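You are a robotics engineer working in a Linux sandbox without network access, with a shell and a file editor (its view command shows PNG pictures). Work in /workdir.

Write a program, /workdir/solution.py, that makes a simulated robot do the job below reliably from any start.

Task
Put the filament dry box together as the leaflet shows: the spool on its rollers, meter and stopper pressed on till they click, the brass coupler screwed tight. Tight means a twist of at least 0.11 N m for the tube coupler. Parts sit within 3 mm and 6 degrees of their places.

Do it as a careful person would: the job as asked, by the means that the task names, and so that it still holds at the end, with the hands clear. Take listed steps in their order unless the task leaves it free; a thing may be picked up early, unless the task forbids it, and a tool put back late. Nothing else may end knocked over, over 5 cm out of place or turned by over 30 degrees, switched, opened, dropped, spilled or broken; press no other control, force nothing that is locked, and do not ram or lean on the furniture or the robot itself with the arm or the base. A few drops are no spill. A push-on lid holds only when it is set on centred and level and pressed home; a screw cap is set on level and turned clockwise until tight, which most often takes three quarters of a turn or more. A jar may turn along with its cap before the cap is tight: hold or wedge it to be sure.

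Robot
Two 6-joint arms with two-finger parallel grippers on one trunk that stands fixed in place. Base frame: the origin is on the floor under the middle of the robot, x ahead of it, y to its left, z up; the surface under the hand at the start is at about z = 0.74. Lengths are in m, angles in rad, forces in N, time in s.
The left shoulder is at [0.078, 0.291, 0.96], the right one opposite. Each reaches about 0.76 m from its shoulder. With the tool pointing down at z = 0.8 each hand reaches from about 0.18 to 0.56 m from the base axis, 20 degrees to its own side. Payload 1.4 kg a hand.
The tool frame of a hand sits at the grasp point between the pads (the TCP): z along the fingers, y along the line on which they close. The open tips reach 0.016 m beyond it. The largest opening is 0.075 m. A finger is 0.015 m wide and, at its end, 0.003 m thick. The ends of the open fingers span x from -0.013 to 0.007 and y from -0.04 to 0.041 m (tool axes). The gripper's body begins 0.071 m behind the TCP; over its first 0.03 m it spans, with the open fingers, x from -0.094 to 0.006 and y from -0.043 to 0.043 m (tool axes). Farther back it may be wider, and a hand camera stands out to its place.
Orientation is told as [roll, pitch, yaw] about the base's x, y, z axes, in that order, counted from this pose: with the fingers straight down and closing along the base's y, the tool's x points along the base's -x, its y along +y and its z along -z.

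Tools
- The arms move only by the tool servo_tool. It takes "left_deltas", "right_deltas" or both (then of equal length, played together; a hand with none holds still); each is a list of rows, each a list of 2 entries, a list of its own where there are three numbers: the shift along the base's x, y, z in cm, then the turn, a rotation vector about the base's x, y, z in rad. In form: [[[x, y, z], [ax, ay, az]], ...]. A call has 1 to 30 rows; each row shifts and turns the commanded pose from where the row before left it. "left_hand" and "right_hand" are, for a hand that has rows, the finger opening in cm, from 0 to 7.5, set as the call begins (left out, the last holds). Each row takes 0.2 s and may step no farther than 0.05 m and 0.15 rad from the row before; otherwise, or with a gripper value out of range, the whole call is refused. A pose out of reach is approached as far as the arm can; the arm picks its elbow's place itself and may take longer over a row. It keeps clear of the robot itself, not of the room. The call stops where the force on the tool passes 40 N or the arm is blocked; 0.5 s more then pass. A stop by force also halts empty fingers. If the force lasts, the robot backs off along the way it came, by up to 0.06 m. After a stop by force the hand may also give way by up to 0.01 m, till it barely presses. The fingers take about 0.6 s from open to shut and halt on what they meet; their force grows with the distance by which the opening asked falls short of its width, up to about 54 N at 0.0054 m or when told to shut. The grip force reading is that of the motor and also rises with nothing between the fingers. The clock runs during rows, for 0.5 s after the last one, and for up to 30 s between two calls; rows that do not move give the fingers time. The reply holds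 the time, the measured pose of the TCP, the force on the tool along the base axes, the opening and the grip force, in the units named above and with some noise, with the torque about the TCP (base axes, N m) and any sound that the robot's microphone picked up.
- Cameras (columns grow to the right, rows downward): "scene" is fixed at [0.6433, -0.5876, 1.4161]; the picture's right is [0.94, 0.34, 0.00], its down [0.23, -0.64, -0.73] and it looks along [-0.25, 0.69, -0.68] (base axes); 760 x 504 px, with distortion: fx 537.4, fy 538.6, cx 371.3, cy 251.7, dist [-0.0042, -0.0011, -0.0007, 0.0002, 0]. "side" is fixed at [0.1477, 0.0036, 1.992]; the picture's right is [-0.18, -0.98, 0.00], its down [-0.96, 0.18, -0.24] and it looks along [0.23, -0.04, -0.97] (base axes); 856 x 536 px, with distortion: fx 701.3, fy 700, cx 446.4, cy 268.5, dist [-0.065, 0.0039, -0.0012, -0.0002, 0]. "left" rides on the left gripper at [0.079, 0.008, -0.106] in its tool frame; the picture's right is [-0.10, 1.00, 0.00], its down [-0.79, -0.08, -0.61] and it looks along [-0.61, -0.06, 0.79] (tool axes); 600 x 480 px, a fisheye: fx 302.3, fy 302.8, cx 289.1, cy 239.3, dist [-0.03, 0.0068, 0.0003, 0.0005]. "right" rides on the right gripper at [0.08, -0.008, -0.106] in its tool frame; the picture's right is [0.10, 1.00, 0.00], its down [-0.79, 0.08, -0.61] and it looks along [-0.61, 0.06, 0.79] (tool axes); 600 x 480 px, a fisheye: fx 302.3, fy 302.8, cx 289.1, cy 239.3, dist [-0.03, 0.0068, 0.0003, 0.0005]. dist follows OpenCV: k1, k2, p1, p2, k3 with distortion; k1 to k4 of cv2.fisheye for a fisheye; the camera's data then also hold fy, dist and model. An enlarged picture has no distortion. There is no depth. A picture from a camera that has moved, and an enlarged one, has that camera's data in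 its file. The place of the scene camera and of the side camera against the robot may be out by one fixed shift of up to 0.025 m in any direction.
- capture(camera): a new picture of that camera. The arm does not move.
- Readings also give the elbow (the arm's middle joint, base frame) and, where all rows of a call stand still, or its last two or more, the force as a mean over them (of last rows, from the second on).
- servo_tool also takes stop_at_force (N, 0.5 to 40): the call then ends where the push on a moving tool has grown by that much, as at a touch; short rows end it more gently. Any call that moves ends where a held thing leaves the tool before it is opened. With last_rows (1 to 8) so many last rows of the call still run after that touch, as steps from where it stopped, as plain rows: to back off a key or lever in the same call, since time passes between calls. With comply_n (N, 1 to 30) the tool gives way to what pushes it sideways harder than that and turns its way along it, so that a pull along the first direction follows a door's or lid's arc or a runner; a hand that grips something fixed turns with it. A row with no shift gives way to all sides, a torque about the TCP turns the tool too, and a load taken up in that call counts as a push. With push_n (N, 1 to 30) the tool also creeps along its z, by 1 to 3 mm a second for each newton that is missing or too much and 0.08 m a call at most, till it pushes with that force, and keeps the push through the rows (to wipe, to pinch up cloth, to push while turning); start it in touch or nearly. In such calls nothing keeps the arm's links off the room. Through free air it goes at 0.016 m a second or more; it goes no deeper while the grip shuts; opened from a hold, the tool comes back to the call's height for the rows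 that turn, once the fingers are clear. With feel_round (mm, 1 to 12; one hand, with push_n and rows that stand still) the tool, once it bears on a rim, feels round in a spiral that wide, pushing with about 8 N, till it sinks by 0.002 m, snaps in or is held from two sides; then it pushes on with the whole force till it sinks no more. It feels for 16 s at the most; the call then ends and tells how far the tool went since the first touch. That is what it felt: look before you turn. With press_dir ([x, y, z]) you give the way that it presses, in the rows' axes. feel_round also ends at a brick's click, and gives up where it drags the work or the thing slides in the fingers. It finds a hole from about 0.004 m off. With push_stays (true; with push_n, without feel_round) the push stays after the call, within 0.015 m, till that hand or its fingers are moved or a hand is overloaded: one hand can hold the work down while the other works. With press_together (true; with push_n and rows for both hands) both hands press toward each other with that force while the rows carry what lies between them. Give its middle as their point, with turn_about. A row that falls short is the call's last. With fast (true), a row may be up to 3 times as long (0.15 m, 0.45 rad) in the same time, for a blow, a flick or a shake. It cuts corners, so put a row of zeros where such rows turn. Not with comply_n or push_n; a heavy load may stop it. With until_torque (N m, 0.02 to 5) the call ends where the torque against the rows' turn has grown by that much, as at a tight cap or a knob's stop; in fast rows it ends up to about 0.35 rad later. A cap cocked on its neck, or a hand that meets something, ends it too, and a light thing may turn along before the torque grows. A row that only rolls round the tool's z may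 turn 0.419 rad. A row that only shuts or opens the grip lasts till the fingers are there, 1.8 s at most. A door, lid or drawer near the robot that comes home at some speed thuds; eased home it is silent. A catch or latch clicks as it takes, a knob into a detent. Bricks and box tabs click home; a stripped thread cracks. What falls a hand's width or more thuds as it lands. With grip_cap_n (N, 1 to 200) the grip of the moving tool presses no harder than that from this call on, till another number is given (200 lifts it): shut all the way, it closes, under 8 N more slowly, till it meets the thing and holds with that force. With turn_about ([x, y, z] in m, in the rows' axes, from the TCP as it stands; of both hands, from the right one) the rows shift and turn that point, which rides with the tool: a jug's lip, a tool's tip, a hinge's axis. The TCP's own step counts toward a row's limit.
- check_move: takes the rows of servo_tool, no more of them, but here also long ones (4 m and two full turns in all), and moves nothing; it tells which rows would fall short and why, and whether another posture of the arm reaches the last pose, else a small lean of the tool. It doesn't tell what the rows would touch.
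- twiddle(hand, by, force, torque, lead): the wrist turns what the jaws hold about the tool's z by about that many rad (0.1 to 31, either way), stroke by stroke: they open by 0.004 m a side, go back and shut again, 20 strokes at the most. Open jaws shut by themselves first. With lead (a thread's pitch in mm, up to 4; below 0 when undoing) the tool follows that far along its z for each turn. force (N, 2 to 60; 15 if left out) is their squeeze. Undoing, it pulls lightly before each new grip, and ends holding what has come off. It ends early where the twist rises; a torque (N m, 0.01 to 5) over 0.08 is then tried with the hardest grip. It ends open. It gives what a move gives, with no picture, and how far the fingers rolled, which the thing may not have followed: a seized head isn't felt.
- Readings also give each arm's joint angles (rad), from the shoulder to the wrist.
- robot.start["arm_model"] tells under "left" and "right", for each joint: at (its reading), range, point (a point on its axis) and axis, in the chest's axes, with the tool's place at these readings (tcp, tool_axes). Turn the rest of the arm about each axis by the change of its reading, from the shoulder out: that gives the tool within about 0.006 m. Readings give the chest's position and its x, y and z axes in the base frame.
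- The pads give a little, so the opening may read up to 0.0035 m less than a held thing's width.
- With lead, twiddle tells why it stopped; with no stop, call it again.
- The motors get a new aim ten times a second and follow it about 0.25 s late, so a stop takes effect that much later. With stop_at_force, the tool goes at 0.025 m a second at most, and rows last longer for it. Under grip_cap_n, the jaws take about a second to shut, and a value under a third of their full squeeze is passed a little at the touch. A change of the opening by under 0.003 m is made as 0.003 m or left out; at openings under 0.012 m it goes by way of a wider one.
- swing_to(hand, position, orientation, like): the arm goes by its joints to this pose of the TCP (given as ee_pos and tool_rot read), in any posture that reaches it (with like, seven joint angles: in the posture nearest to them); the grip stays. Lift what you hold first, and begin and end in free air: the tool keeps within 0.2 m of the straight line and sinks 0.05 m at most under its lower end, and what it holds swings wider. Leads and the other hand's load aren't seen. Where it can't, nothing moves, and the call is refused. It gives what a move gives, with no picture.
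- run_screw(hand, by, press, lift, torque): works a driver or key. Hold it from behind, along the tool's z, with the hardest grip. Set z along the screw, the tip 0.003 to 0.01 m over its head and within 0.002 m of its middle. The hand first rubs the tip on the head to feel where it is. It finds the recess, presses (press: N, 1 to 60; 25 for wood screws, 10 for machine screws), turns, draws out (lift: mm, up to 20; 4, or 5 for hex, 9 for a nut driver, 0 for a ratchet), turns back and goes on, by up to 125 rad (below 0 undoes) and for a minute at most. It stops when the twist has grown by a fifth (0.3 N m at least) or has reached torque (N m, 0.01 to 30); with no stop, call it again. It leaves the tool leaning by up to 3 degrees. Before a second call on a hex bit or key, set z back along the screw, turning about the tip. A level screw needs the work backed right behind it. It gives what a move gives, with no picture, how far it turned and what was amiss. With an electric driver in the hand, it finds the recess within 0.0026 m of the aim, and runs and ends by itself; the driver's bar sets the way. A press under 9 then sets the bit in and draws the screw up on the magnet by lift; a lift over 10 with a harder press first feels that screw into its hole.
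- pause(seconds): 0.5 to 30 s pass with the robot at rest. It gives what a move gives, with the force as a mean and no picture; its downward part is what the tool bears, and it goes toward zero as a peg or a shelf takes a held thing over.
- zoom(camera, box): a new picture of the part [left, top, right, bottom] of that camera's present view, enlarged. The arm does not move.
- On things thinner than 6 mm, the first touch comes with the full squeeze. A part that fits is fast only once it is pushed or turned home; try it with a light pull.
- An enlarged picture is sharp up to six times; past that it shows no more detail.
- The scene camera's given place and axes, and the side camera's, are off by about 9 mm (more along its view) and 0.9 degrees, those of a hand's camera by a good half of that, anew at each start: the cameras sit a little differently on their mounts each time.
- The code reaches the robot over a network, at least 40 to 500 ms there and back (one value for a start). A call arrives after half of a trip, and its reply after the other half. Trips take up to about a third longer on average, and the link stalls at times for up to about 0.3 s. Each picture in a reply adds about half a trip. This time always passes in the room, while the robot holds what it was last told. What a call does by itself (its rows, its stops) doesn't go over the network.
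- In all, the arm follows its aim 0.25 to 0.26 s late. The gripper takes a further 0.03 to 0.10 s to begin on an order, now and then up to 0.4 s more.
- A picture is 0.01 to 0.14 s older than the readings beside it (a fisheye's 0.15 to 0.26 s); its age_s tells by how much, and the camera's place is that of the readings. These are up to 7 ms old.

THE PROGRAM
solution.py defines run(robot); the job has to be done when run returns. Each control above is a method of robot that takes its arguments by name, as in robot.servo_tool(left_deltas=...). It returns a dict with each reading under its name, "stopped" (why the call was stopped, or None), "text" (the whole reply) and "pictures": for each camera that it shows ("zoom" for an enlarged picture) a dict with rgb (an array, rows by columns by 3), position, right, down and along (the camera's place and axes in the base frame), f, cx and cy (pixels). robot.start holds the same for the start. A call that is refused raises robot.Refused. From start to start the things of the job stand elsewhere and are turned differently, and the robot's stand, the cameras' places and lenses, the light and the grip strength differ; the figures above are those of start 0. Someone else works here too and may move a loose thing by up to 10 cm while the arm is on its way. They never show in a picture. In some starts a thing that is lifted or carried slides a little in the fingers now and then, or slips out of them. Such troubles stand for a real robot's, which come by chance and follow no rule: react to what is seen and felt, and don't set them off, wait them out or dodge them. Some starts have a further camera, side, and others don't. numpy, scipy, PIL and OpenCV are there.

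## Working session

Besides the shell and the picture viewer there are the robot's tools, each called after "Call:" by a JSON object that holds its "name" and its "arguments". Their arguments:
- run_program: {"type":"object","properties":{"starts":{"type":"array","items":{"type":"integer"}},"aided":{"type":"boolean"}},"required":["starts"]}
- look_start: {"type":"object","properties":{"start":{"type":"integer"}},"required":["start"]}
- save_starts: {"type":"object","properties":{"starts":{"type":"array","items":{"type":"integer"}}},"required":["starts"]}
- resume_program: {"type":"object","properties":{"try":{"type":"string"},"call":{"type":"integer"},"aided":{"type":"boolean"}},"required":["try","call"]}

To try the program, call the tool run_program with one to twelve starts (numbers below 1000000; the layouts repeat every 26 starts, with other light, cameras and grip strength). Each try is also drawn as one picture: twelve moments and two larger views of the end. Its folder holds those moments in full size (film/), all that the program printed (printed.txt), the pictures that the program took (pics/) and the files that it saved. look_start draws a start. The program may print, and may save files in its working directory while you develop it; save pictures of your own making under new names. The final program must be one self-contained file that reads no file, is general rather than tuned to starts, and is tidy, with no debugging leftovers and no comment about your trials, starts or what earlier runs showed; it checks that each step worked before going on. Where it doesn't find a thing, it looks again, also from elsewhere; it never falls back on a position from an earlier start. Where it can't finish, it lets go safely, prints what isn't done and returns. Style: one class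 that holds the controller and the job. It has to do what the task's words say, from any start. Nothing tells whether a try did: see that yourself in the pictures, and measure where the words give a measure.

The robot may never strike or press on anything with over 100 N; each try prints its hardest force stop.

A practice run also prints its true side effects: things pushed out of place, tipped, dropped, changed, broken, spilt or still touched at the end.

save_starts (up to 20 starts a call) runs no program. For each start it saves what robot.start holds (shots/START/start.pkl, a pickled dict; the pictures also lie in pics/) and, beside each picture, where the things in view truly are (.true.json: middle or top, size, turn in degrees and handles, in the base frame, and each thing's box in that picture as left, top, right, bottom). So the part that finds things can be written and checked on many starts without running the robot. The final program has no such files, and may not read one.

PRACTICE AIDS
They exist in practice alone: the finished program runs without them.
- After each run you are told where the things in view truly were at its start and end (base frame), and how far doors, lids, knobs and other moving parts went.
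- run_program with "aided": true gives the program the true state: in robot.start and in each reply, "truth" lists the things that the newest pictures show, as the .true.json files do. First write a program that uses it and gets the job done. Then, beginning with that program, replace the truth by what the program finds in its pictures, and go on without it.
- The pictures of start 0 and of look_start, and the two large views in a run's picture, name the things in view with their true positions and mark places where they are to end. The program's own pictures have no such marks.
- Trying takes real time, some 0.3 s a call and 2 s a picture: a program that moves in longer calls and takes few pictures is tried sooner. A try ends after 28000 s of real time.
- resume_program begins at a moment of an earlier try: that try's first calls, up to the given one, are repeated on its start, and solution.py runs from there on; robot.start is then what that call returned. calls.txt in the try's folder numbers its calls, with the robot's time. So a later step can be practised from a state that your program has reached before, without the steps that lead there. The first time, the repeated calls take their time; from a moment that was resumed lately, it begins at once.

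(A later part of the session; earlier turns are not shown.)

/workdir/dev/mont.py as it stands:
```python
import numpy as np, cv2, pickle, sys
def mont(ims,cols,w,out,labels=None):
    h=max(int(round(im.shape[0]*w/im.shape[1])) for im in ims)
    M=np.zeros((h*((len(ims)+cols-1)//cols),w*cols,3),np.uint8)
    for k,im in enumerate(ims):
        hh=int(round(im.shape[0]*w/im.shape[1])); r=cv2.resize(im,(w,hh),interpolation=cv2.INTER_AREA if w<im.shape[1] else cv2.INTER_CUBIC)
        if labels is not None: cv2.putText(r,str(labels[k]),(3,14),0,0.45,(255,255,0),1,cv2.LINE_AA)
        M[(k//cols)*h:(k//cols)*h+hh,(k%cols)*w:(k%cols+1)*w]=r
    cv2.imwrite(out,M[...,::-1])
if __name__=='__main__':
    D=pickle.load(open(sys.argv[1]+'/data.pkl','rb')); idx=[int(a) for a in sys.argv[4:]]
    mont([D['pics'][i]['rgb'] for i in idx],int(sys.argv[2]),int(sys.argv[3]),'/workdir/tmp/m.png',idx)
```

Call:
{"name": "run_program", "arguments": {"starts": [104,105,106,107,108,109,110,111,112,113,114,115], "aided": false}}

```text
start 104: the program ran to its end; ended at 1297 s after 712 calls; force stops 0; side effects: none; picture: runs/038_start104/film.png
truly, at the start (base frame, m): roller base middle [0.49, -0.05, 0.76], turned -90.0 degrees; spool roller middle [0.379, -0.318, 0.756], turned -105.0 degrees; desiccant cartridge middle [0.601, -0.12, 0.775], turned -166.0 degrees; spool roller middle [0.384, -0.276, 0.759], turned -90.0 degrees; desiccant cartridge middle [0.413, 0.071, 0.775], turned -9.0 degrees; sample spool middle [0.54, -0.25, 0.809], turned -90.0 degrees; clear hood middle [0.485, 0.155, 0.829], turned 0.0 degrees; humidity meter middle [0.297, -0.262, 0.752], turned -25.0 degrees; outlet stopper middle [0.583, -0.058, 0.754], turned 7.0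 degrees; tube coupler middle [0.363, -0.029, 0.755], turned -176.0 degrees; blue t-shirt middle [0.488, -0.549, 0.777], its own corners (two of the hem, then the upper outer ends) [[0.464, -0.578, 0.745], [0.475, -0.519, 0.745], [0.458, -0.46, 0.745], [0.534, -0.595, 0.745]], the middle of its top edge [0.502, -0.522, 0.804], 19% lying open; shirt basket middle [0.48, -0.54, 0.77], turned -90.0 degrees; roller rest middle [0.384, -0.245, 0.752], turned -90.0 degrees; folded blue t-shirt middle [0.455, 0.395, 0.771], turned -89.0 degrees; dry box kit board middle [0.46, -0.05, 0.743], turned -90.0 degrees; folded blue t-shirt middle [0.465, 0.4, 0.75], turned -91.0 degrees
truly, at the end (base frame, m): roller base middle [0.491, -0.052, 0.76], turned -90.0 degrees; spool roller middle [0.492, -0.089, 0.768], turned -90.0 degrees; desiccant cartridge middle [0.491, 0.025, 0.783], turned -90.0 degrees; spool roller middle [0.492, -0.016, 0.768], turned -90.0 degrees; desiccant cartridge middle [0.492, -0.13, 0.783], turned -92.0 degrees; sample spool middle [0.491, -0.052, 0.825], turned 90.0 degrees; clear hood middle [0.491, -0.053, 0.837], turned 89.0 degrees; humidity meter middle [0.491, -0.115, 0.905], turned 90.0 degrees; outlet stopper middle [0.514, -0.007, 0.905], turned -170.0 degrees; tube coupler middle [0.476, 0.024, 0.906], turned 147.0 degrees; folded blue t-shirt middle [0.455, 0.395, 0.771], turned -89.0 degrees; blue t-shirt middle [0.488, -0.549, 0.777], its own corners (two of the hem, then the upper outer ends) [[0.464, -0.578, 0.745], [0.475, -0.519, 0.745], [0.458, -0.46, 0.745], [0.534, -0.595, 0.745]], the middle of its top edge [0.502, -0.522, 0.804], 19% lying open; shirt basket middle [0.48, -0.54, 0.77], turned -90.0 degrees; folded blue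 t-shirt middle [0.465, 0.4, 0.75], turned -91.0 degrees; roller rest middle [0.384, -0.245, 0.752], turned -90.0 degrees; spool cradle middle [0.539, -0.251, 0.753], turned -90.0 degrees
The dry box is put together.

start 105: the program ran to its end; ended at 1351 s after 714 calls; force stops 0; side effects: none; picture: runs/038_start105/film.png
truly, at the start (base frame, m): roller base middle [0.443, 0.008, 0.76], turned -89.0 degrees; spool roller middle [0.35, -0.192, 0.758], turned 84.0 degrees; desiccant cartridge middle [0.535, -0.031, 0.775], turned -39.0 degrees; spool roller middle [0.363, -0.267, 0.756], turned -100.0 degrees; desiccant cartridge middle [0.218, -0.053, 0.751], turned 44.0 degrees; sample spool middle [0.451, -0.317, 0.8], turned 51.0 degrees; clear hood middle [0.464, 0.2, 0.829], turned -4.0 degrees; humidity meter middle [0.283, 0.122, 0.754], turned -3.0 degrees; outlet stopper middle [0.53, 0.104, 0.754], turned -149.0 degrees; tube coupler middle [0.292, 0.018, 0.755], turned -153.0 degrees; blue t-shirt middle [0.437, -0.502, 0.777], its own corners (two of the hem, then the upper outer ends) [[0.414, -0.531, 0.745], [0.424, -0.472, 0.745], [0.408, -0.412, 0.745], [0.483, -0.547, 0.745]], the middle of its top edge [0.451, -0.475, 0.804], 19% lying open; shirt basket middle [0.43, -0.493, 0.77], turned -90.0 degrees; dry box kit board middle [0.413, 0.008, 0.743], turned -89.0 degrees; roller rest middle [0.34, -0.189, 0.752], turned -90.0 degrees; folded blue t-shirt middle [0.405, 0.445, 0.771], turned -89.0 degrees; folded blue t-shirt middle [0.415, 0.449, 0.75], turned -91.0 degrees
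truly, at the end (base frame, m): roller base middle [0.449, 0.009, 0.76], turned -91.0 degrees; spool roller middle [0.45, 0.046, 0.768], turned 89.0 degrees; desiccant cartridge middle [0.448, -0.068, 0.783], turned -91.0 degrees; spool roller middle [0.448, -0.027, 0.768], turned -91.0 degrees; desiccant cartridge middle [0.451, 0.087, 0.783], turned -92.0 degrees; sample spool middle [0.447, 0.009, 0.825], turned 89.0 degrees; clear hood middle [0.449, 0.01, 0.837], turned 88.0 degrees; humidity meter middle [0.446, -0.052, 0.905], turned 89.0 degrees; outlet stopper middle [0.472, 0.055, 0.905], turned -156.0 degrees; tube coupler middle [0.435, 0.086, 0.906], turned -150.0 degrees; folded blue t-shirt middle [0.405, 0.445, 0.771], turned -89.0 degrees; folded blue t-shirt middle [0.415, 0.449, 0.75], turned -91.0 degrees; blue t-shirt middle [0.437, -0.502, 0.777], its own corners (two of the hem, then the upper outer ends) [[0.414, -0.531, 0.745], [0.424, -0.472, 0.745], [0.408, -0.412, 0.745], [0.483, -0.547, 0.745]], the middle of its top edge [0.451, -0.475, 0.804], 19% lying open; shirt basket middle [0.43, -0.493, 0.77], turned -90.0 degrees; roller rest middle [0.34, -0.189, 0.752], turned -90.0 degrees
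Trying again: the cartridge 2 slipped out of the fingers.
The dry box is put together.

start 106: the program ran to its end; ended at 686 s after 329 calls; force stops 0; side effects: none; picture: runs/038_start106/film.png
truly, at the start (base frame, m): roller base middle [0.49, 0.0, 0.76], turned -90.0 degrees; spool roller middle [0.434, -0.288, 0.754], turned -63.0 degrees; desiccant cartridge middle [0.605, -0.006, 0.775], turned 165.0 degrees; spool roller middle [0.385, -0.176, 0.759], turned -172.0 degrees; desiccant cartridge middle [0.293, -0.129, 0.773], turned -120.0 degrees; sample spool middle [0.54, -0.2, 0.809], turned -90.0 degrees; clear hood middle [0.376, 0.259, 0.828], turned 4.0 degrees; humidity meter middle [0.327, 0.027, 0.754], turned 113.0 degrees; outlet stopper middle [0.54, 0.278, 0.754], turned 123.0 degrees; tube coupler middle [0.32, 0.088, 0.755], turned 81.0 degrees; blue t-shirt middle [0.488, -0.499, 0.777], its own corners (two of the hem, then the upper outer ends) [[0.464, -0.528, 0.745], [0.475, -0.469, 0.745], [0.458, -0.41, 0.745], [0.534, -0.545, 0.745]], the middle of its top edge [0.502, -0.472, 0.804], 19% lying open; shirt basket middle [0.48, -0.49, 0.77], turned -90.0 degrees; roller rest middle [0.384, -0.195, 0.752], turned -90.0 degrees; dry box kit board middle [0.46, 0.0, 0.743], turned -90.0 degrees; folded blue t-shirt middle [0.455, 0.445, 0.771], turned -89.0 degrees; spool cradle middle [0.54, -0.2, 0.753], turned -90.0 degrees
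truly, at the end (base frame, m): roller base middle [0.493, 0.0, 0.76], turned -90.0 degrees; spool roller middle [0.493, -0.036, 0.768], turned -90.0 degrees; desiccant cartridge middle [0.494, 0.078, 0.783], turned 89.0 degrees; spool roller middle [0.494, 0.037, 0.768], turned 90.0 degrees; desiccant cartridge middle [0.493, -0.078, 0.783], turned -91.0 degrees; sample spool middle [0.493, 0.0, 0.825], turned 90.0 degrees; clear hood middle [0.4, 0.146, 0.799], turned 24.0 degrees; humidity meter middle [0.327, 0.027, 0.754], turned 113.0 degrees; outlet stopper middle [0.54, 0.278, 0.754], turned 123.0 degrees; tube coupler middle [0.32, 0.088, 0.755], turned 81.0 degrees; folded blue t-shirt middle [0.455, 0.445, 0.771], turned -89.0 degrees; blue t-shirt middle [0.488, -0.499, 0.777], its own corners (two of the hem, then the upper outer ends) [[0.464, -0.528, 0.745], [0.475, -0.469, 0.745], [0.458, -0.41, 0.745], [0.534, -0.545, 0.745]], the middle of its top edge [0.502, -0.472, 0.804], 19% lying open; folded blue t-shirt middle [0.465, 0.449, 0.75], turned -91.0 degrees; shirt basket middle [0.48, -0.49, 0.77], turned -90.0 degrees; roller rest middle [0.386, -0.195, 0.752], turned -90.0 degrees
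Trying again: the hood slipped out of the fingers.
Trying again: the hood can't be grasped as it seems to lie.
Trying again: the hood can't be grasped as it seems to lie.
Trying again: the hood can't be grasped as it seems to lie.
Trying again: the hood can't be grasped as it seems to lie.
Trying again: the hood can't be grasped as it seems to lie.
Trying again: the hood can't be grasped as it seems to lie.
Trying again: the hood can't be grasped as it seems to lie.
Trying again: the hood can't be grasped as it seems to lie.
Trying again: the hood can't be grasped as it seems to lie.
Giving up: the hood could not be fitted.
Not done: hood, stopper, meter, coupler.

start 107: the program ran to its end; ended at 1369 s after 785 calls; force stops 0; side effects: none; picture: runs/038_start107/film.png
truly, at the start (base frame, m): roller base middle [0.506, 0.067, 0.76], turned 177.0 degrees; spool roller middle [0.375, -0.303, 0.753], turned -50.0 degrees; desiccant cartridge middle [0.43, -0.1, 0.775], turned 130.0 degrees; spool roller middle [0.352, -0.219, 0.758], turned 92.0 degrees; desiccant cartridge middle [0.363, 0.095, 0.775], turned -130.0 degrees; sample spool middle [0.441, -0.322, 0.791], turned 136.0 degrees; clear hood middle [0.474, 0.208, 0.829], turned -1.0 degrees; humidity meter middle [0.552, -0.052, 0.754], turned -154.0 degrees; outlet stopper middle [0.309, 0.048, 0.754], turned -5.0 degrees; tube coupler middle [0.397, 0.3, 0.752], turned 12.0 degrees; blue t-shirt middle [0.487, -0.502, 0.777], its own corners (two of the hem, then the upper outer ends) [[0.464, -0.53, 0.745], [0.474, -0.471, 0.745], [0.458, -0.412, 0.745], [0.534, -0.547, 0.745]], the middle of its top edge [0.501, -0.475, 0.804], 19% lying open; shirt basket middle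 [0.479, -0.492, 0.77], turned -90.0 degrees; folded blue t-shirt middle [0.455, 0.445, 0.771], turned -89.0 degrees; folded blue t-shirt middle [0.465, 0.449, 0.75], turned -91.0 degrees; dry box kit board middle [0.447, 0.003, 0.743], turned -91.0 degrees; roller rest middle [0.369, -0.191, 0.752], turned -91.0 degrees
truly, at the end (base frame, m): roller base middle [0.506, 0.068, 0.76], turned 176.0 degrees; spool roller middle [0.543, 0.065, 0.768], turned -4.0 degrees; desiccant cartridge middle [0.585, 0.062, 0.783], turned 176.0 degrees; spool roller middle [0.47, 0.072, 0.768], turned 176.0 degrees; desiccant cartridge middle [0.429, 0.074, 0.783], turned 176.0 degrees; sample spool middle [0.506, 0.068, 0.825], turned 176.0 degrees; clear hood middle [0.506, 0.068, 0.837], turned 175.0 degrees; humidity meter middle [0.568, 0.063, 0.905], turned 175.0 degrees; outlet stopper middle [0.462, 0.094, 0.905], turned 19.0 degrees; tube coupler middle [0.429, 0.059, 0.906], turned 168.0 degrees; folded blue t-shirt middle [0.455, 0.445, 0.771], turned -89.0 degrees; folded blue t-shirt middle [0.465, 0.449, 0.75], turned -91.0 degrees; blue t-shirt middle [0.487, -0.502, 0.777], its own corners (two of the hem, then the upper outer ends) [[0.464, -0.53, 0.745], [0.474, -0.471, 0.745], [0.458, -0.412, 0.745], [0.534, -0.547, 0.745]], the middle of its top edge [0.501, -0.475, 0.804], 19% lying open; shirt basket middle [0.479, -0.493, 0.77], turned -90.0 degrees; roller rest middle [0.368, -0.19, 0.752], turned -91.0 degrees
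Trying again: the coupler is not where it was.
The dry box is put together.

start 108: the program ran to its end; ended at 1356 s after 706 calls; force stops 0; side effects: none; picture: runs/038_start108/film.png
truly, at the start (base frame, m): roller base middle [0.486, 0.018, 0.76], turned -88.0 degrees; spool roller middle [0.472, -0.156, 0.756], turned -2.0 degrees; desiccant cartridge middle [0.583, -0.022, 0.775], turned -13.0 degrees; spool roller middle [0.445, -0.277, 0.753], turned 67.0 degrees; desiccant cartridge middle [0.33, 0.023, 0.775], turned -37.0 degrees; sample spool middle [0.542, -0.181, 0.809], turned -88.0 degrees; clear hood middle [0.475, 0.222, 0.829], turned 2.0 degrees; humidity meter middle [0.322, 0.285, 0.754], turned 134.0 degrees; outlet stopper middle [0.314, 0.134, 0.754], turned -88.0 degrees; tube coupler middle [0.385, 0.116, 0.755], turned 35.0 degrees; roller rest middle [0.386, -0.181, 0.752], turned -88.0 degrees; folded blue t-shirt middle [0.455, 0.445, 0.771], turned -89.0 degrees; folded blue t-shirt middle [0.465, 0.449, 0.75], turned -91.0 degrees; dry box kit board middle [0.456, 0.017, 0.743], turned -88.0 degrees; spool cradle middle [0.542, -0.181, 0.753], turned -88.0 degrees
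truly, at the end (base frame, m): roller base middle [0.486, 0.016, 0.76], turned -89.0 degrees; spool roller middle [0.486, 0.052, 0.768], turned -89.0 degrees; desiccant cartridge middle [0.486, -0.063, 0.783], turned -90.0 degrees; spool roller middle [0.487, -0.02, 0.768], turned 91.0 degrees; desiccant cartridge middle [0.486, 0.094, 0.783], turned -89.0 degrees; sample spool middle [0.486, 0.016, 0.825], turned 91.0 degrees; clear hood middle [0.485, 0.015, 0.837], turned 90.0 degrees; humidity meter middle [0.486, -0.047, 0.905], turned 90.0 degrees; outlet stopper middle [0.507, 0.061, 0.905], turned -157.0 degrees; tube coupler middle [0.469, 0.091, 0.906], turned -115.0 degrees; folded blue t-shirt middle [0.455, 0.445, 0.771], turned -89.0 degrees; folded blue t-shirt middle [0.465, 0.449, 0.75], turned -91.0 degrees; blue t-shirt middle [0.488, -0.499, 0.777], its own corners (two of the hem, then the upper outer ends) [[0.464, -0.528, 0.745], [0.475, -0.469, 0.745], [0.458, -0.41, 0.745], [0.534, -0.545, 0.745]], the middle of its top edge [0.502, -0.472, 0.804], 19% lying open; shirt basket middle [0.48, -0.49, 0.77], turned -90.0 degrees; roller rest middle [0.386, -0.181, 0.752], turned -88.0 degrees
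Trying again: the cartridge 2 slipped out of the fingers.
The dry box is put together.

start 109: the program ran to its end; ended at 1447 s after 646 calls; force stops 0; side effects: none; picture: runs/038_start109/film.png
truly, at the start (base frame, m): roller base middle [0.456, 0.033, 0.76], turned 12.0 degrees; spool roller middle [0.299, -0.294, 0.754], turned 42.0 degrees; desiccant cartridge middle [0.311, -0.078, 0.775], turned -109.0 degrees; spool roller middle [0.334, -0.226, 0.759], turned -88.0 degrees; desiccant cartridge middle [0.523, -0.09, 0.775], turned 101.0 degrees; sample spool middle [0.439, -0.247, 0.806], turned 125.0 degrees; clear hood middle [0.417, 0.233, 0.829], turned -19.0 degrees; humidity meter middle [0.282, 0.007, 0.754], turned 152.0 degrees; outlet stopper middle [0.282, 0.263, 0.754], turned -129.0 degrees; tube coupler middle [0.365, 0.121, 0.755], turned 14.0 degrees; roller rest middle [0.333, -0.195, 0.752], turned -88.0 degrees; folded blue t-shirt middle [0.405, 0.445, 0.771], turned -89.0 degrees; dry box kit board middle [0.401, 0.003, 0.743], turned -88.0 degrees; folded blue t-shirt middle [0.415, 0.45, 0.75], turned -91.0 degrees; spool cradle middle [0.489, -0.194, 0.753], turned -88.0 degrees
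truly, at the end (base frame, m): roller base middle [0.46, 0.031, 0.76], turned 12.0 degrees; spool roller middle [0.424, 0.024, 0.768], turned 12.0 degrees; desiccant cartridge middle [0.383, 0.015, 0.783], turned -168.0 degrees; spool roller middle [0.495, 0.038, 0.768], turned 12.0 degrees; desiccant cartridge middle [0.536, 0.047, 0.783], turned -168.0 degrees; sample spool middle [0.459, 0.032, 0.825], turned -168.0 degrees; clear hood middle [0.459, 0.03, 0.837], turned -169.0 degrees; humidity meter middle [0.52, 0.042, 0.905], turned -169.0 degrees; outlet stopper middle [0.41, 0.043, 0.905], turned 38.0 degrees; tube coupler middle [0.388, -0.001, 0.906], turned 176.0 degrees; folded blue t-shirt middle [0.405, 0.445, 0.771], turned -89.0 degrees; folded blue t-shirt middle [0.415, 0.45, 0.75], turned -91.0 degrees; blue t-shirt middle [0.438, -0.499, 0.777], its own corners (two of the hem, then the upper outer ends) [[0.414, -0.528, 0.745], [0.425, -0.469, 0.745], [0.408, -0.41, 0.745], [0.484, -0.545, 0.745]], the middle of its top edge [0.452, -0.472, 0.804], 19% lying open; shirt basket middle [0.43, -0.49, 0.77], turned -90.0 degrees; roller rest middle [0.334, -0.197, 0.752], turned -88.0 degrees
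The dry box is put together.

start 110: the program ran to its end; ended at 2268 s after 1065 calls; force stops 0; side effects: none; picture: runs/038_start110/film.png
truly, at the start (base frame, m): roller base middle [0.456, -0.152, 0.76], turned -90.0 degrees; spool roller middle [0.344, -0.408, 0.758], turned 137.0 degrees; desiccant cartridge middle [0.296, -0.207, 0.775], turned 45.0 degrees; spool roller middle [0.417, -0.322, 0.756], turned -177.0 degrees; desiccant cartridge middle [0.332, -0.092, 0.775], turned -51.0 degrees; sample spool middle [0.4, -0.476, 0.792], turned 140.0 degrees; clear hood middle [0.422, 0.07, 0.829], turned 137.0 degrees; humidity meter middle [0.54, -0.088, 0.754], turned 79.0 degrees; outlet stopper middle [0.29, 0.089, 0.754], turned -50.0 degrees; tube coupler middle [0.278, 0.024, 0.755], turned -177.0 degrees; roller rest middle [0.349, -0.347, 0.752], turned -90.0 degrees; dry box kit board middle [0.426, -0.152, 0.743], turned -90.0 degrees; spool cradle middle [0.505, -0.352, 0.753], turned -90.0 degrees; folded blue t-shirt middle [0.405, 0.295, 0.771], turned -89.0 degrees; folded blue t-shirt middle [0.415, 0.3, 0.75], turned -91.0 degrees
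truly, at the end (base frame, m): roller base middle [0.455, -0.16, 0.76], turned -90.0 degrees; spool roller middle [0.375, -0.44, 0.753], turned -58.0 degrees; desiccant cartridge middle [0.455, -0.238, 0.783], turned 90.0 degrees; spool roller middle [0.454, -0.195, 0.768], turned -90.0 degrees; desiccant cartridge middle [0.461, -0.047, 0.771], turned -90.0 degrees; sample spool middle [0.452, -0.144, 0.814], turned -90.0 degrees; clear hood middle [0.425, 0.079, 0.829], turned 141.0 degrees; humidity meter middle [0.349, -0.17, 0.754], turned 120.0 degrees; outlet stopper middle [0.29, 0.089, 0.754], turned -50.0 degrees; tube coupler middle [0.278, 0.024, 0.755], turned -177.0 degrees; roller rest middle [0.395, -0.355, 0.752], turned -91.0 degrees; blue t-shirt middle [0.439, -0.655, 0.776], its own corners (two of the hem, then the upper outer ends) [[0.415, -0.683, 0.745], [0.426, -0.624, 0.745], [0.41, -0.565, 0.745], [0.485, -0.7, 0.745]], the middle of its top edge [0.453, -0.628, 0.804], 19% lying open; shirt basket middle [0.432, -0.647, 0.77], turned -90.0 degrees; folded blue t-shirt middle [0.405, 0.295, 0.771], turned -89.0 degrees; folded blue t-shirt middle [0.415, 0.3, 0.75], turned -91.0 degrees; spool cradle middle [0.506, -0.352, 0.753], turned -90.0 degrees
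Trying again: the roller 2 was missed by the fingers.
Giving up: the spool could not be fitted.
Not done: roller 2, spool, hood, stopper, meter, coupler.

start 111: the program ran to its end; ended at 1408 s after 741 calls; force stops 0; side effects: none; picture: runs/038_start111/film.png
truly, at the start (base frame, m): roller base middle [0.485, 0.049, 0.76], turned -88.0 degrees; spool roller middle [0.453, -0.257, 0.754], turned -7.0 degrees; desiccant cartridge middle [0.335, 0.003, 0.775], turned 109.0 degrees; spool roller middle [0.344, -0.143, 0.758], turned -99.0 degrees; desiccant cartridge middle [0.388, -0.059, 0.775], turned -153.0 degrees; sample spool middle [0.544, -0.285, 0.794], turned 176.0 degrees; clear hood middle [0.499, 0.232, 0.829], turned 178.0 degrees; humidity meter middle [0.352, 0.25, 0.754], turned 110.0 degrees; outlet stopper middle [0.564, -0.068, 0.754], turned -88.0 degrees; tube coupler middle [0.574, 0.093, 0.755], turned -131.0 degrees; dry box kit board middle [0.455, 0.048, 0.743], turned -88.0 degrees; roller rest middle [0.387, -0.15, 0.752], turned -88.0 degrees; spool cradle middle [0.543, -0.149, 0.753], turned -88.0 degrees; folded blue t-shirt middle [0.455, 0.495, 0.771], turned -89.0 degrees
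truly, at the end (base frame, m): roller base middle [0.487, 0.045, 0.76], turned -88.0 degrees; spool roller middle [0.488, 0.008, 0.768], turned 92.0 degrees; desiccant cartridge middle [0.486, 0.122, 0.783], turned 92.0 degrees; spool roller middle [0.486, 0.081, 0.768], turned -88.0 degrees; desiccant cartridge middle [0.49, -0.033, 0.783], turned -88.0 degrees; sample spool middle [0.485, 0.045, 0.825], turned -88.0 degrees; clear hood middle [0.487, 0.045, 0.837], turned 91.0 degrees; humidity meter middle [0.489, -0.017, 0.905], turned 92.0 degrees; outlet stopper middle [0.508, 0.091, 0.905], turned 170.0 degrees; tube coupler middle [0.47, 0.12, 0.906], turned 76.0 degrees; folded blue t-shirt middle [0.455, 0.495, 0.771], turned -89.0 degrees; folded blue t-shirt middle [0.465, 0.499, 0.75], turned -91.0 degrees; blue t-shirt middle [0.488, -0.454, 0.776], its own corners (two of the hem, then the upper outer ends) [[0.463, -0.483, 0.745], [0.475, -0.424, 0.745], [0.459, -0.364, 0.745], [0.533, -0.5, 0.745]], the middle of its top edge [0.502, -0.428, 0.803], 19% lying open; shirt basket middle [0.48, -0.445, 0.77], turned -91.0 degrees; roller rest middle [0.387, -0.151, 0.752], turned -88.0 degrees
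Trying again: the coupler slipped out of the fingers.
The dry box is put together.

start 112: the program ran to its end; ended at 1561 s after 743 calls; force stops 0; side effects: none; picture: runs/038_start112/film.png
truly, at the start (base frame, m): roller base middle [0.385, -0.045, 0.76], turned -88.0 degrees; spool roller middle [0.343, -0.349, 0.753], turned -151.0 degrees; desiccant cartridge middle [0.474, -0.018, 0.775], turned -100.0 degrees; spool roller middle [0.278, -0.387, 0.751], turned 101.0 degrees; desiccant cartridge middle [0.537, -0.189, 0.762], turned 172.0 degrees; sample spool middle [0.433, -0.364, 0.8], turned -79.0 degrees; clear hood middle [0.352, 0.199, 0.829], turned -175.0 degrees; humidity meter middle [0.195, -0.172, 0.752], turned -43.0 degrees; outlet stopper middle [0.184, 0.027, 0.748], turned 101.0 degrees; tube coupler middle [0.219, 0.211, 0.755], turned -39.0 degrees; dry box kit board middle [0.355, -0.046, 0.743], turned -88.0 degrees; roller rest middle [0.284, -0.243, 0.752], turned -88.0 degrees; spool cradle middle [0.44, -0.244, 0.753], turned -88.0 degrees; dry box leaflet middle [0.676, -0.023, 0.873], turned -98.0 degrees; folded blue t-shirt middle [0.355, 0.395, 0.771], turned -89.0 degrees; folded blue t-shirt middle [0.365, 0.399, 0.75], turned -91.0 degrees
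truly, at the end (base frame, m): roller base middle [0.387, -0.047, 0.76], turned -89.0 degrees; spool roller middle [0.389, -0.084, 0.768], turned -89.0 degrees; desiccant cartridge middle [0.39, -0.125, 0.783], turned -89.0 degrees; spool roller middle [0.387, -0.011, 0.768], turned 91.0 degrees; desiccant cartridge middle [0.384, 0.03, 0.783], turned 92.0 degrees; sample spool middle [0.386, -0.047, 0.825], turned 91.0 degrees; clear hood middle [0.387, -0.048, 0.837], turned -89.0 degrees; humidity meter middle [0.386, 0.014, 0.905], turned -89.0 degrees; outlet stopper middle [0.366, -0.094, 0.905], turned -72.0 degrees; tube coupler middle [0.405, -0.123, 0.906], turned -75.0 degrees; blue t-shirt middle [0.388, -0.552, 0.776], its own corners (two of the hem, then the upper outer ends) [[0.364, -0.58, 0.745], [0.375, -0.522, 0.745], [0.359, -0.462, 0.745], [0.434, -0.598, 0.745]], the middle of its top edge [0.402, -0.526, 0.804], 19% lying open; folded blue t-shirt middle [0.355, 0.395, 0.771], turned -89.0 degrees; shirt basket middle [0.38, -0.543, 0.77], turned -90.0 degrees; folded blue t-shirt middle [0.365, 0.399, 0.75], turned -91.0 degrees; roller rest middle [0.284, -0.244, 0.752], turned -88.0 degrees; spool cradle middle [0.441, -0.244, 0.753], turned -88.0 degrees
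Trying again: the stopper is not where it was.
Trying again: the stopper is not where it was.
The dry box is put together.

start 113: the program ran to its end; ended at 1637 s after 852 calls; force stops 0; side effects: none; picture: runs/038_start113/film.png
truly, at the start (base frame, m): roller base middle [0.563, 0.04, 0.76], turned -93.0 degrees; spool roller middle [0.434, -0.166, 0.759], turned -90.0 degrees; desiccant cartridge middle [0.655, -0.076, 0.775], turned -87.0 degrees; spool roller middle [0.435, -0.318, 0.75], turned 161.0 degrees; desiccant cartridge middle [0.423, -0.117, 0.775], turned -76.0 degrees; sample spool middle [0.58, -0.335, 0.795], turned -163.0 degrees; clear hood middle [0.52, 0.221, 0.829], turned -10.0 degrees; humidity meter middle [0.381, 0.063, 0.754], turned 11.0 degrees; outlet stopper middle [0.365, -0.018, 0.754], turned 45.0 degrees; tube coupler middle [0.365, 0.158, 0.755], turned 85.0 degrees; roller rest middle [0.434, -0.195, 0.752], turned -90.0 degrees; dry box kit board middle [0.51, 0.0, 0.743], turned -90.0 degrees; spool cradle middle [0.59, -0.2, 0.753], turned -90.0 degrees; folded blue t-shirt middle [0.505, 0.445, 0.771], turned -89.0 degrees; folded blue t-shirt middle [0.515, 0.449, 0.75], turned -91.0 degrees
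truly, at the end (base frame, m): roller base middle [0.567, 0.039, 0.76], turned -94.0 degrees; spool roller middle [0.568, 0.076, 0.768], turned -94.0 degrees; desiccant cartridge middle [0.572, 0.117, 0.783], turned -94.0 degrees; spool roller middle [0.563, 0.003, 0.768], turned 86.0 degrees; desiccant cartridge middle [0.562, -0.039, 0.783], turned -94.0 degrees; sample spool middle [0.564, 0.039, 0.825], turned -94.0 degrees; clear hood middle [0.567, 0.04, 0.837], turned 86.0 degrees; humidity meter middle [0.562, -0.022, 0.905], turned 85.0 degrees; outlet stopper middle [0.592, 0.084, 0.905], turned -20.0 degrees; tube coupler middle [0.556, 0.117, 0.906], turned -11.0 degrees; folded blue t-shirt middle [0.505, 0.445, 0.771], turned -89.0 degrees; folded blue t-shirt middle [0.515, 0.449, 0.75], turned -91.0 degrees; blue t-shirt middle [0.538, -0.502, 0.776], its own corners (two of the hem, then the upper outer ends) [[0.514, -0.53, 0.745], [0.526, -0.471, 0.745], [0.51, -0.412, 0.745], [0.584, -0.548, 0.745]], the middle of its top edge [0.553, -0.476, 0.804], 19% lying open; shirt basket middle [0.531, -0.493, 0.77], turned -91.0 degrees; roller rest middle [0.434, -0.196, 0.752], turned -90.0 degrees
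Trying again: the left hand met something.
The dry box is put together.

start 114: the program ran to its end; ended at 1916 s after 1162 calls; force stops 0; side effects: none; picture: runs/038_start114/film.png
truly, at the start (base frame, m): roller base middle [0.487, -0.064, 0.76], turned 120.0 degrees; spool roller middle [0.427, -0.358, 0.754], turned -10.0 degrees; desiccant cartridge middle [0.242, 0.054, 0.772], turned -127.0 degrees; spool roller middle [0.415, -0.236, 0.756], turned -151.0 degrees; desiccant cartridge middle [0.292, -0.149, 0.775], turned -25.0 degrees; sample spool middle [0.49, -0.25, 0.809], turned -90.0 degrees; clear hood middle [0.435, 0.155, 0.829], turned 0.0 degrees; humidity meter middle [0.27, -0.334, 0.754], turned -155.0 degrees; outlet stopper middle [0.245, 0.175, 0.748], turned 94.0 degrees; tube coupler middle [0.458, 0.079, 0.755], turned -166.0 degrees; dry box kit board middle [0.41, -0.05, 0.743], turned -90.0 degrees; roller rest middle [0.334, -0.245, 0.752], turned -90.0 degrees; spool cradle middle [0.49, -0.25, 0.753], turned -90.0 degrees; folded blue t-shirt middle [0.405, 0.395, 0.771], turned -89.0 degrees; folded blue t-shirt middle [0.415, 0.399, 0.75], turned -91.0 degrees; dry box leaflet middle [0.711, -0.065, 0.873], turned -89.0 degrees
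truly, at the end (base frame, m): roller base middle [0.52, -0.105, 0.76], turned 126.0 degrees; spool roller middle [0.542, -0.134, 0.768], turned 126.0 degrees; desiccant cartridge middle [0.475, -0.042, 0.783], turned -54.0 degrees; spool roller middle [0.498, -0.076, 0.768], turned 126.0 degrees; desiccant cartridge middle [0.567, -0.168, 0.783], turned -54.0 degrees; sample spool middle [0.52, -0.104, 0.825], turned -54.0 degrees; clear hood middle [0.52, -0.105, 0.837], turned -54.0 degrees; humidity meter middle [0.484, -0.055, 0.905], turned -54.0 degrees; outlet stopper middle [0.529, -0.156, 0.905], turned -43.0 degrees; tube coupler middle [0.578, -0.158, 0.906], turned -166.0 degrees; blue t-shirt middle [0.438, -0.549, 0.777], its own corners (two of the hem, then the upper outer ends) [[0.414, -0.578, 0.745], [0.425, -0.519, 0.745], [0.408, -0.46, 0.745], [0.484, -0.595, 0.745]], the middle of its top edge [0.452, -0.522, 0.804], 19% lying open; shirt basket middle [0.43, -0.54, 0.77], turned -90.0 degrees; folded blue t-shirt middle [0.405, 0.395, 0.771], turned -89.0 degrees; folded blue t-shirt middle [0.415, 0.399, 0.75], turned -91.0 degrees; roller rest middle [0.335, -0.246, 0.752], turned -90.0 degrees; spool cradle middle [0.491, -0.252, 0.753], turned -91.0 degrees
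Trying again: the base doesn't take the cartridge 1.
Trying again: the hood is not where it was.
Trying again: the hood lies otherwise than it seemed.
Trying again: the right hand met something.
The dry box is put together.

start 115: the program ran to its end; ended at 1319 s after 793 calls; force stops 0; side effects: none; picture: runs/038_start115/film.png
truly, at the start (base frame, m): roller base middle [0.536, 0.006, 0.76], turned -85.0 degrees; spool roller middle [0.469, -0.173, 0.756], turned -164.0 degrees; desiccant cartridge middle [0.335, -0.005, 0.775], turned 146.0 degrees; spool roller middle [0.551, -0.318, 0.75], turned -119.0 degrees; desiccant cartridge middle [0.284, 0.133, 0.751], turned 44.0 degrees; sample spool middle [0.537, -0.189, 0.809], turned -91.0 degrees; clear hood middle [0.492, 0.217, 0.829], turned -1.0 degrees; humidity meter middle [0.301, -0.082, 0.752], turned 133.0 degrees; outlet stopper middle [0.296, -0.18, 0.748], turned -84.0 degrees; tube coupler middle [0.377, 0.293, 0.755], turned -80.0 degrees; roller rest middle [0.381, -0.18, 0.752], turned -91.0 degrees; dry box kit board middle [0.462, 0.013, 0.743], turned -91.0 degrees; spool cradle middle [0.537, -0.189, 0.753], turned -91.0 degrees; folded blue t-shirt middle [0.455, 0.445, 0.771], turned -89.0 degrees; folded blue t-shirt middle [0.465, 0.45, 0.75], turned -91.0 degrees
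truly, at the end (base frame, m): roller base middle [0.54, 0.002, 0.76], turned -86.0 degrees; spool roller middle [0.537, 0.038, 0.768], turned -86.0 degrees; desiccant cartridge middle [0.535, 0.079, 0.783], turned -86.0 degrees; spool roller middle [0.543, -0.035, 0.768], turned -86.0 degrees; desiccant cartridge middle [0.546, -0.076, 0.783], turned -86.0 degrees; sample spool middle [0.542, 0.002, 0.825], turned -86.0 degrees; clear hood middle [0.539, 0.002, 0.837], turned 94.0 degrees; humidity meter middle [0.543, -0.06, 0.905], turned 93.0 degrees; outlet stopper middle [0.558, 0.05, 0.905], turned -49.0 degrees; tube coupler middle [0.518, 0.077, 0.906], turned -15.0 degrees; folded blue t-shirt middle [0.455, 0.445, 0.771], turned -89.0 degrees; folded blue t-shirt middle [0.465, 0.45, 0.75], turned -91.0 degrees; blue t-shirt middle [0.488, -0.499, 0.777], its own corners (two of the hem, then the upper outer ends) [[0.464, -0.528, 0.745], [0.475, -0.469, 0.745], [0.458, -0.41, 0.745], [0.534, -0.545, 0.745]], the middle of its top edge [0.502, -0.472, 0.804], 19% lying open; shirt basket middle [0.48, -0.49, 0.77], turned -90.0 degrees; roller rest middle [0.381, -0.181, 0.752], turned -91.0 degrees
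Trying again: the left hand met something.
Trying again: the left hand met something.
Trying again: the left hand met something.
Trying again: the left hand met something.
The dry box is put together.
```

View /workdir/runs/038_start110/film.png

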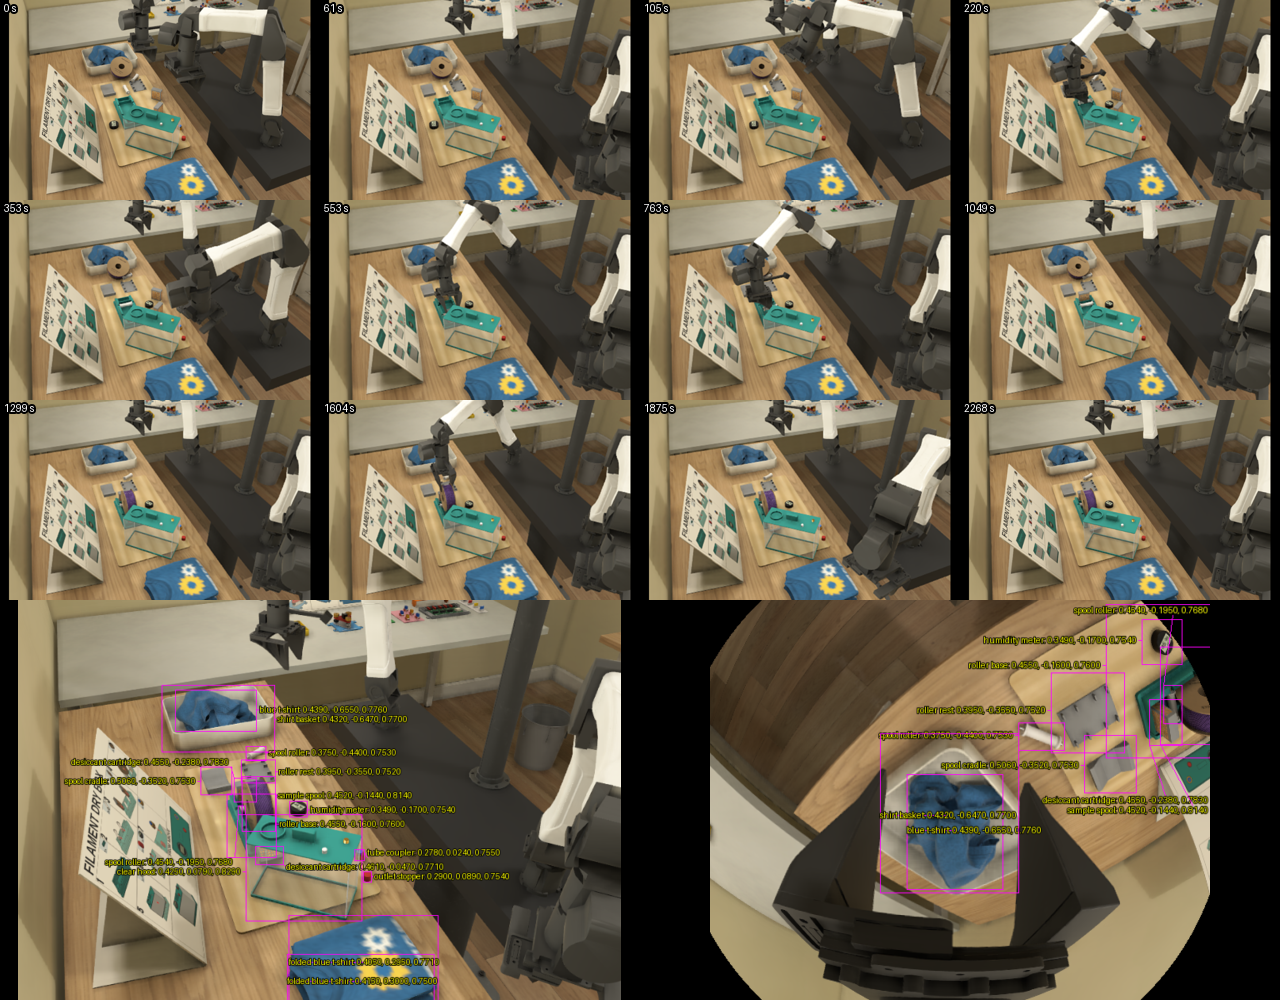

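```bash
cd /workdir; ls runs/038_start110; ls runs/038_start110/pics | wc -l; ls runs/038_start110/pics | head -150 | tr '\n' ' '; echo; head -c 600 runs/038_start110/calls.txt; cat dev/pm.py
```

```text
calls.txt
film
film.png
pics
printed.txt
solution.py
840
000_left.json 000_left.png 000_right.json 000_right.png 000_scene.json 000_scene.png 000_side.json 000_side.png 004_right.json 004_right.png 007_zoom.json 007_zoom.png 008_right.json 008_right.png 011_zoom.json 011_zoom.png 012_right.json 012_right.png 015_right.json 015_right.png 017_right.json 017_right.png 020_right.json 020_right.png 023_right.json 023_right.png 025_right.json 025_right.png 029_left.json 029_left.png 033_zoom.json 033_zoom.png 034_left.json 034_left.png 038_zoom.json 038_zoom.png 039_left.json 039_left.png 042_left.json 042_left.png 045_left.json 045_left.png 049_left.json 049_left.png 052_left.json 052_left.png 054_left.json 054_left.png 059_zoom.json 059_zoom.png 062_zoom.json 062_zoom.png 069_zoom.json 069_zoom.png 072_zoom.json 072_zoom.png 080_zoom.json 080_zoom.png 082_zoom.json 082_zoom.png 086_zoom.json 086_zoom.png 090_zoom.json 090_zoom.png 093_zoom.json 093_zoom.png 094_zoom.json 094_zoom.png 096_zoom.json 096_zoom.png 097_zoom.json 097_zoom.png 1001_zoom.json 1001_zoom.png 1002_zoom.json 1002_zoom.png 1006_zoom.json 1006_zoom.png 1007_zoom.json 1007_zoom.png 100_zoom.json 100_zoom.png 1011_zoom.json 1011_zoom.png 1012_zoom.json 1012_zoom.png 1014_zoom.json 1014_zoom.png 1015_zoom.json 1015_zoom.png 101_zoom.json 101_zoom.png 1021_zoom.json 1021_zoom.png 1022_zoom.json 1022_zoom.png 1028_zoom.json 1028_zoom.png 1029_zoom.json 1029_zoom.png 1035_zoom.json 1035_zoom.png 1036_zoom.json 1036_zoom.png 1043_zoom.json 1043_zoom.png 1044_zoom.json 1044_zoom.png 1048_zoom.json 1048_zoom.png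 1049_zoom.json 1049_zoom.png 104_zoom.json 104_zoom.png 1053_zoom.json 1053_zoom.png 1054_zoom.json 1054_zoom.png 1058_zoom.json 1058_zoom.png 105_zoom.json 105_zoom.png 1060_zoom.json 1060_zoom.png 1061_zoom.json 1061_zoom.png 1066_zoom.json 1066_zoom.png 1067_zoom.json 1067_zoom.png 1071_zoom.json 1071_zoom.png 1076_zoom.json 1076_zoom.png 1081_zoom.json 1081_zoom.png 1083_zoom.json 1083_zoom.png 1084_zoom.json 1084_zoom.png 1086_zoom.json 1086_zoom.png 1087_zoom.json 1087_zoom.png 1089_zoom.json 1089_zoom.png 1090_zoom.json 1090_zoom.png 1097_zoom.json 1097_zoom.png 
1 6.7 s servo_tool
2 7.9 s servo_tool
3 8.2 s capture
4 12.1 s servo_tool
5 12.4 s zoom
6 13.6 s capture
7 17.6 s servo_tool
8 17.9 s zoom
9 19.6 s capture
10 24.9 s servo_tool
11 25.2 s capture
12 29.2 s servo_tool
13 29.5 s capture
14 35.2 s servo_tool
15 35.5 s capture
16 42.4 s servo_tool
17 42.7 s capture
18 46.0 s servo_tool
19 46.3 s capture
20 53.3 s servo_tool
21 56.3 s servo_tool
22 60.8 s capture
23 67.8 s servo_tool
24 68.1 s zoom
25 69.3 s capture
26 77.0 s servo_tool
27 79.9 s servo_tool
28 80.1 s zoom
29 82.2 s capture
30 86.3 s servo_tool
31 86.6 s capture
32 90.7 s servo_tool
"""montage of a run's own pictures: pm.py folder first last [cols w] [zoom]"""
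import sys,glob,os; sys.path.insert(0,'/workdir/dev')
from mont import mont
import cv2
a,b=map(int,sys.argv[2:4]); F=[f for f in sorted(glob.glob(sys.argv[1]+'/pics/*.png'),key=lambda f:int(os.path.basename(f).split('_')[0])) if a<=int(os.path.basename(f).split('_')[0])<=b and (len(sys.argv)<7 or sys.argv[6] in f)]
mont([cv2.imread(f)[...,::-1] for f in F],int(sys.argv[4]),int(sys.argv[5]),'/workdir/tmp/m.png',[os.path.basename(f)[:-4] for f in F])
```

```bash
cd /workdir && python3 dev/pm.py runs/038_start110 55 330 12 150 && python3 -c "
import cv2;print(cv2.imread('/workdir/tmp/m.png').shape)"
```

```text
(1200, 1800, 3)
```

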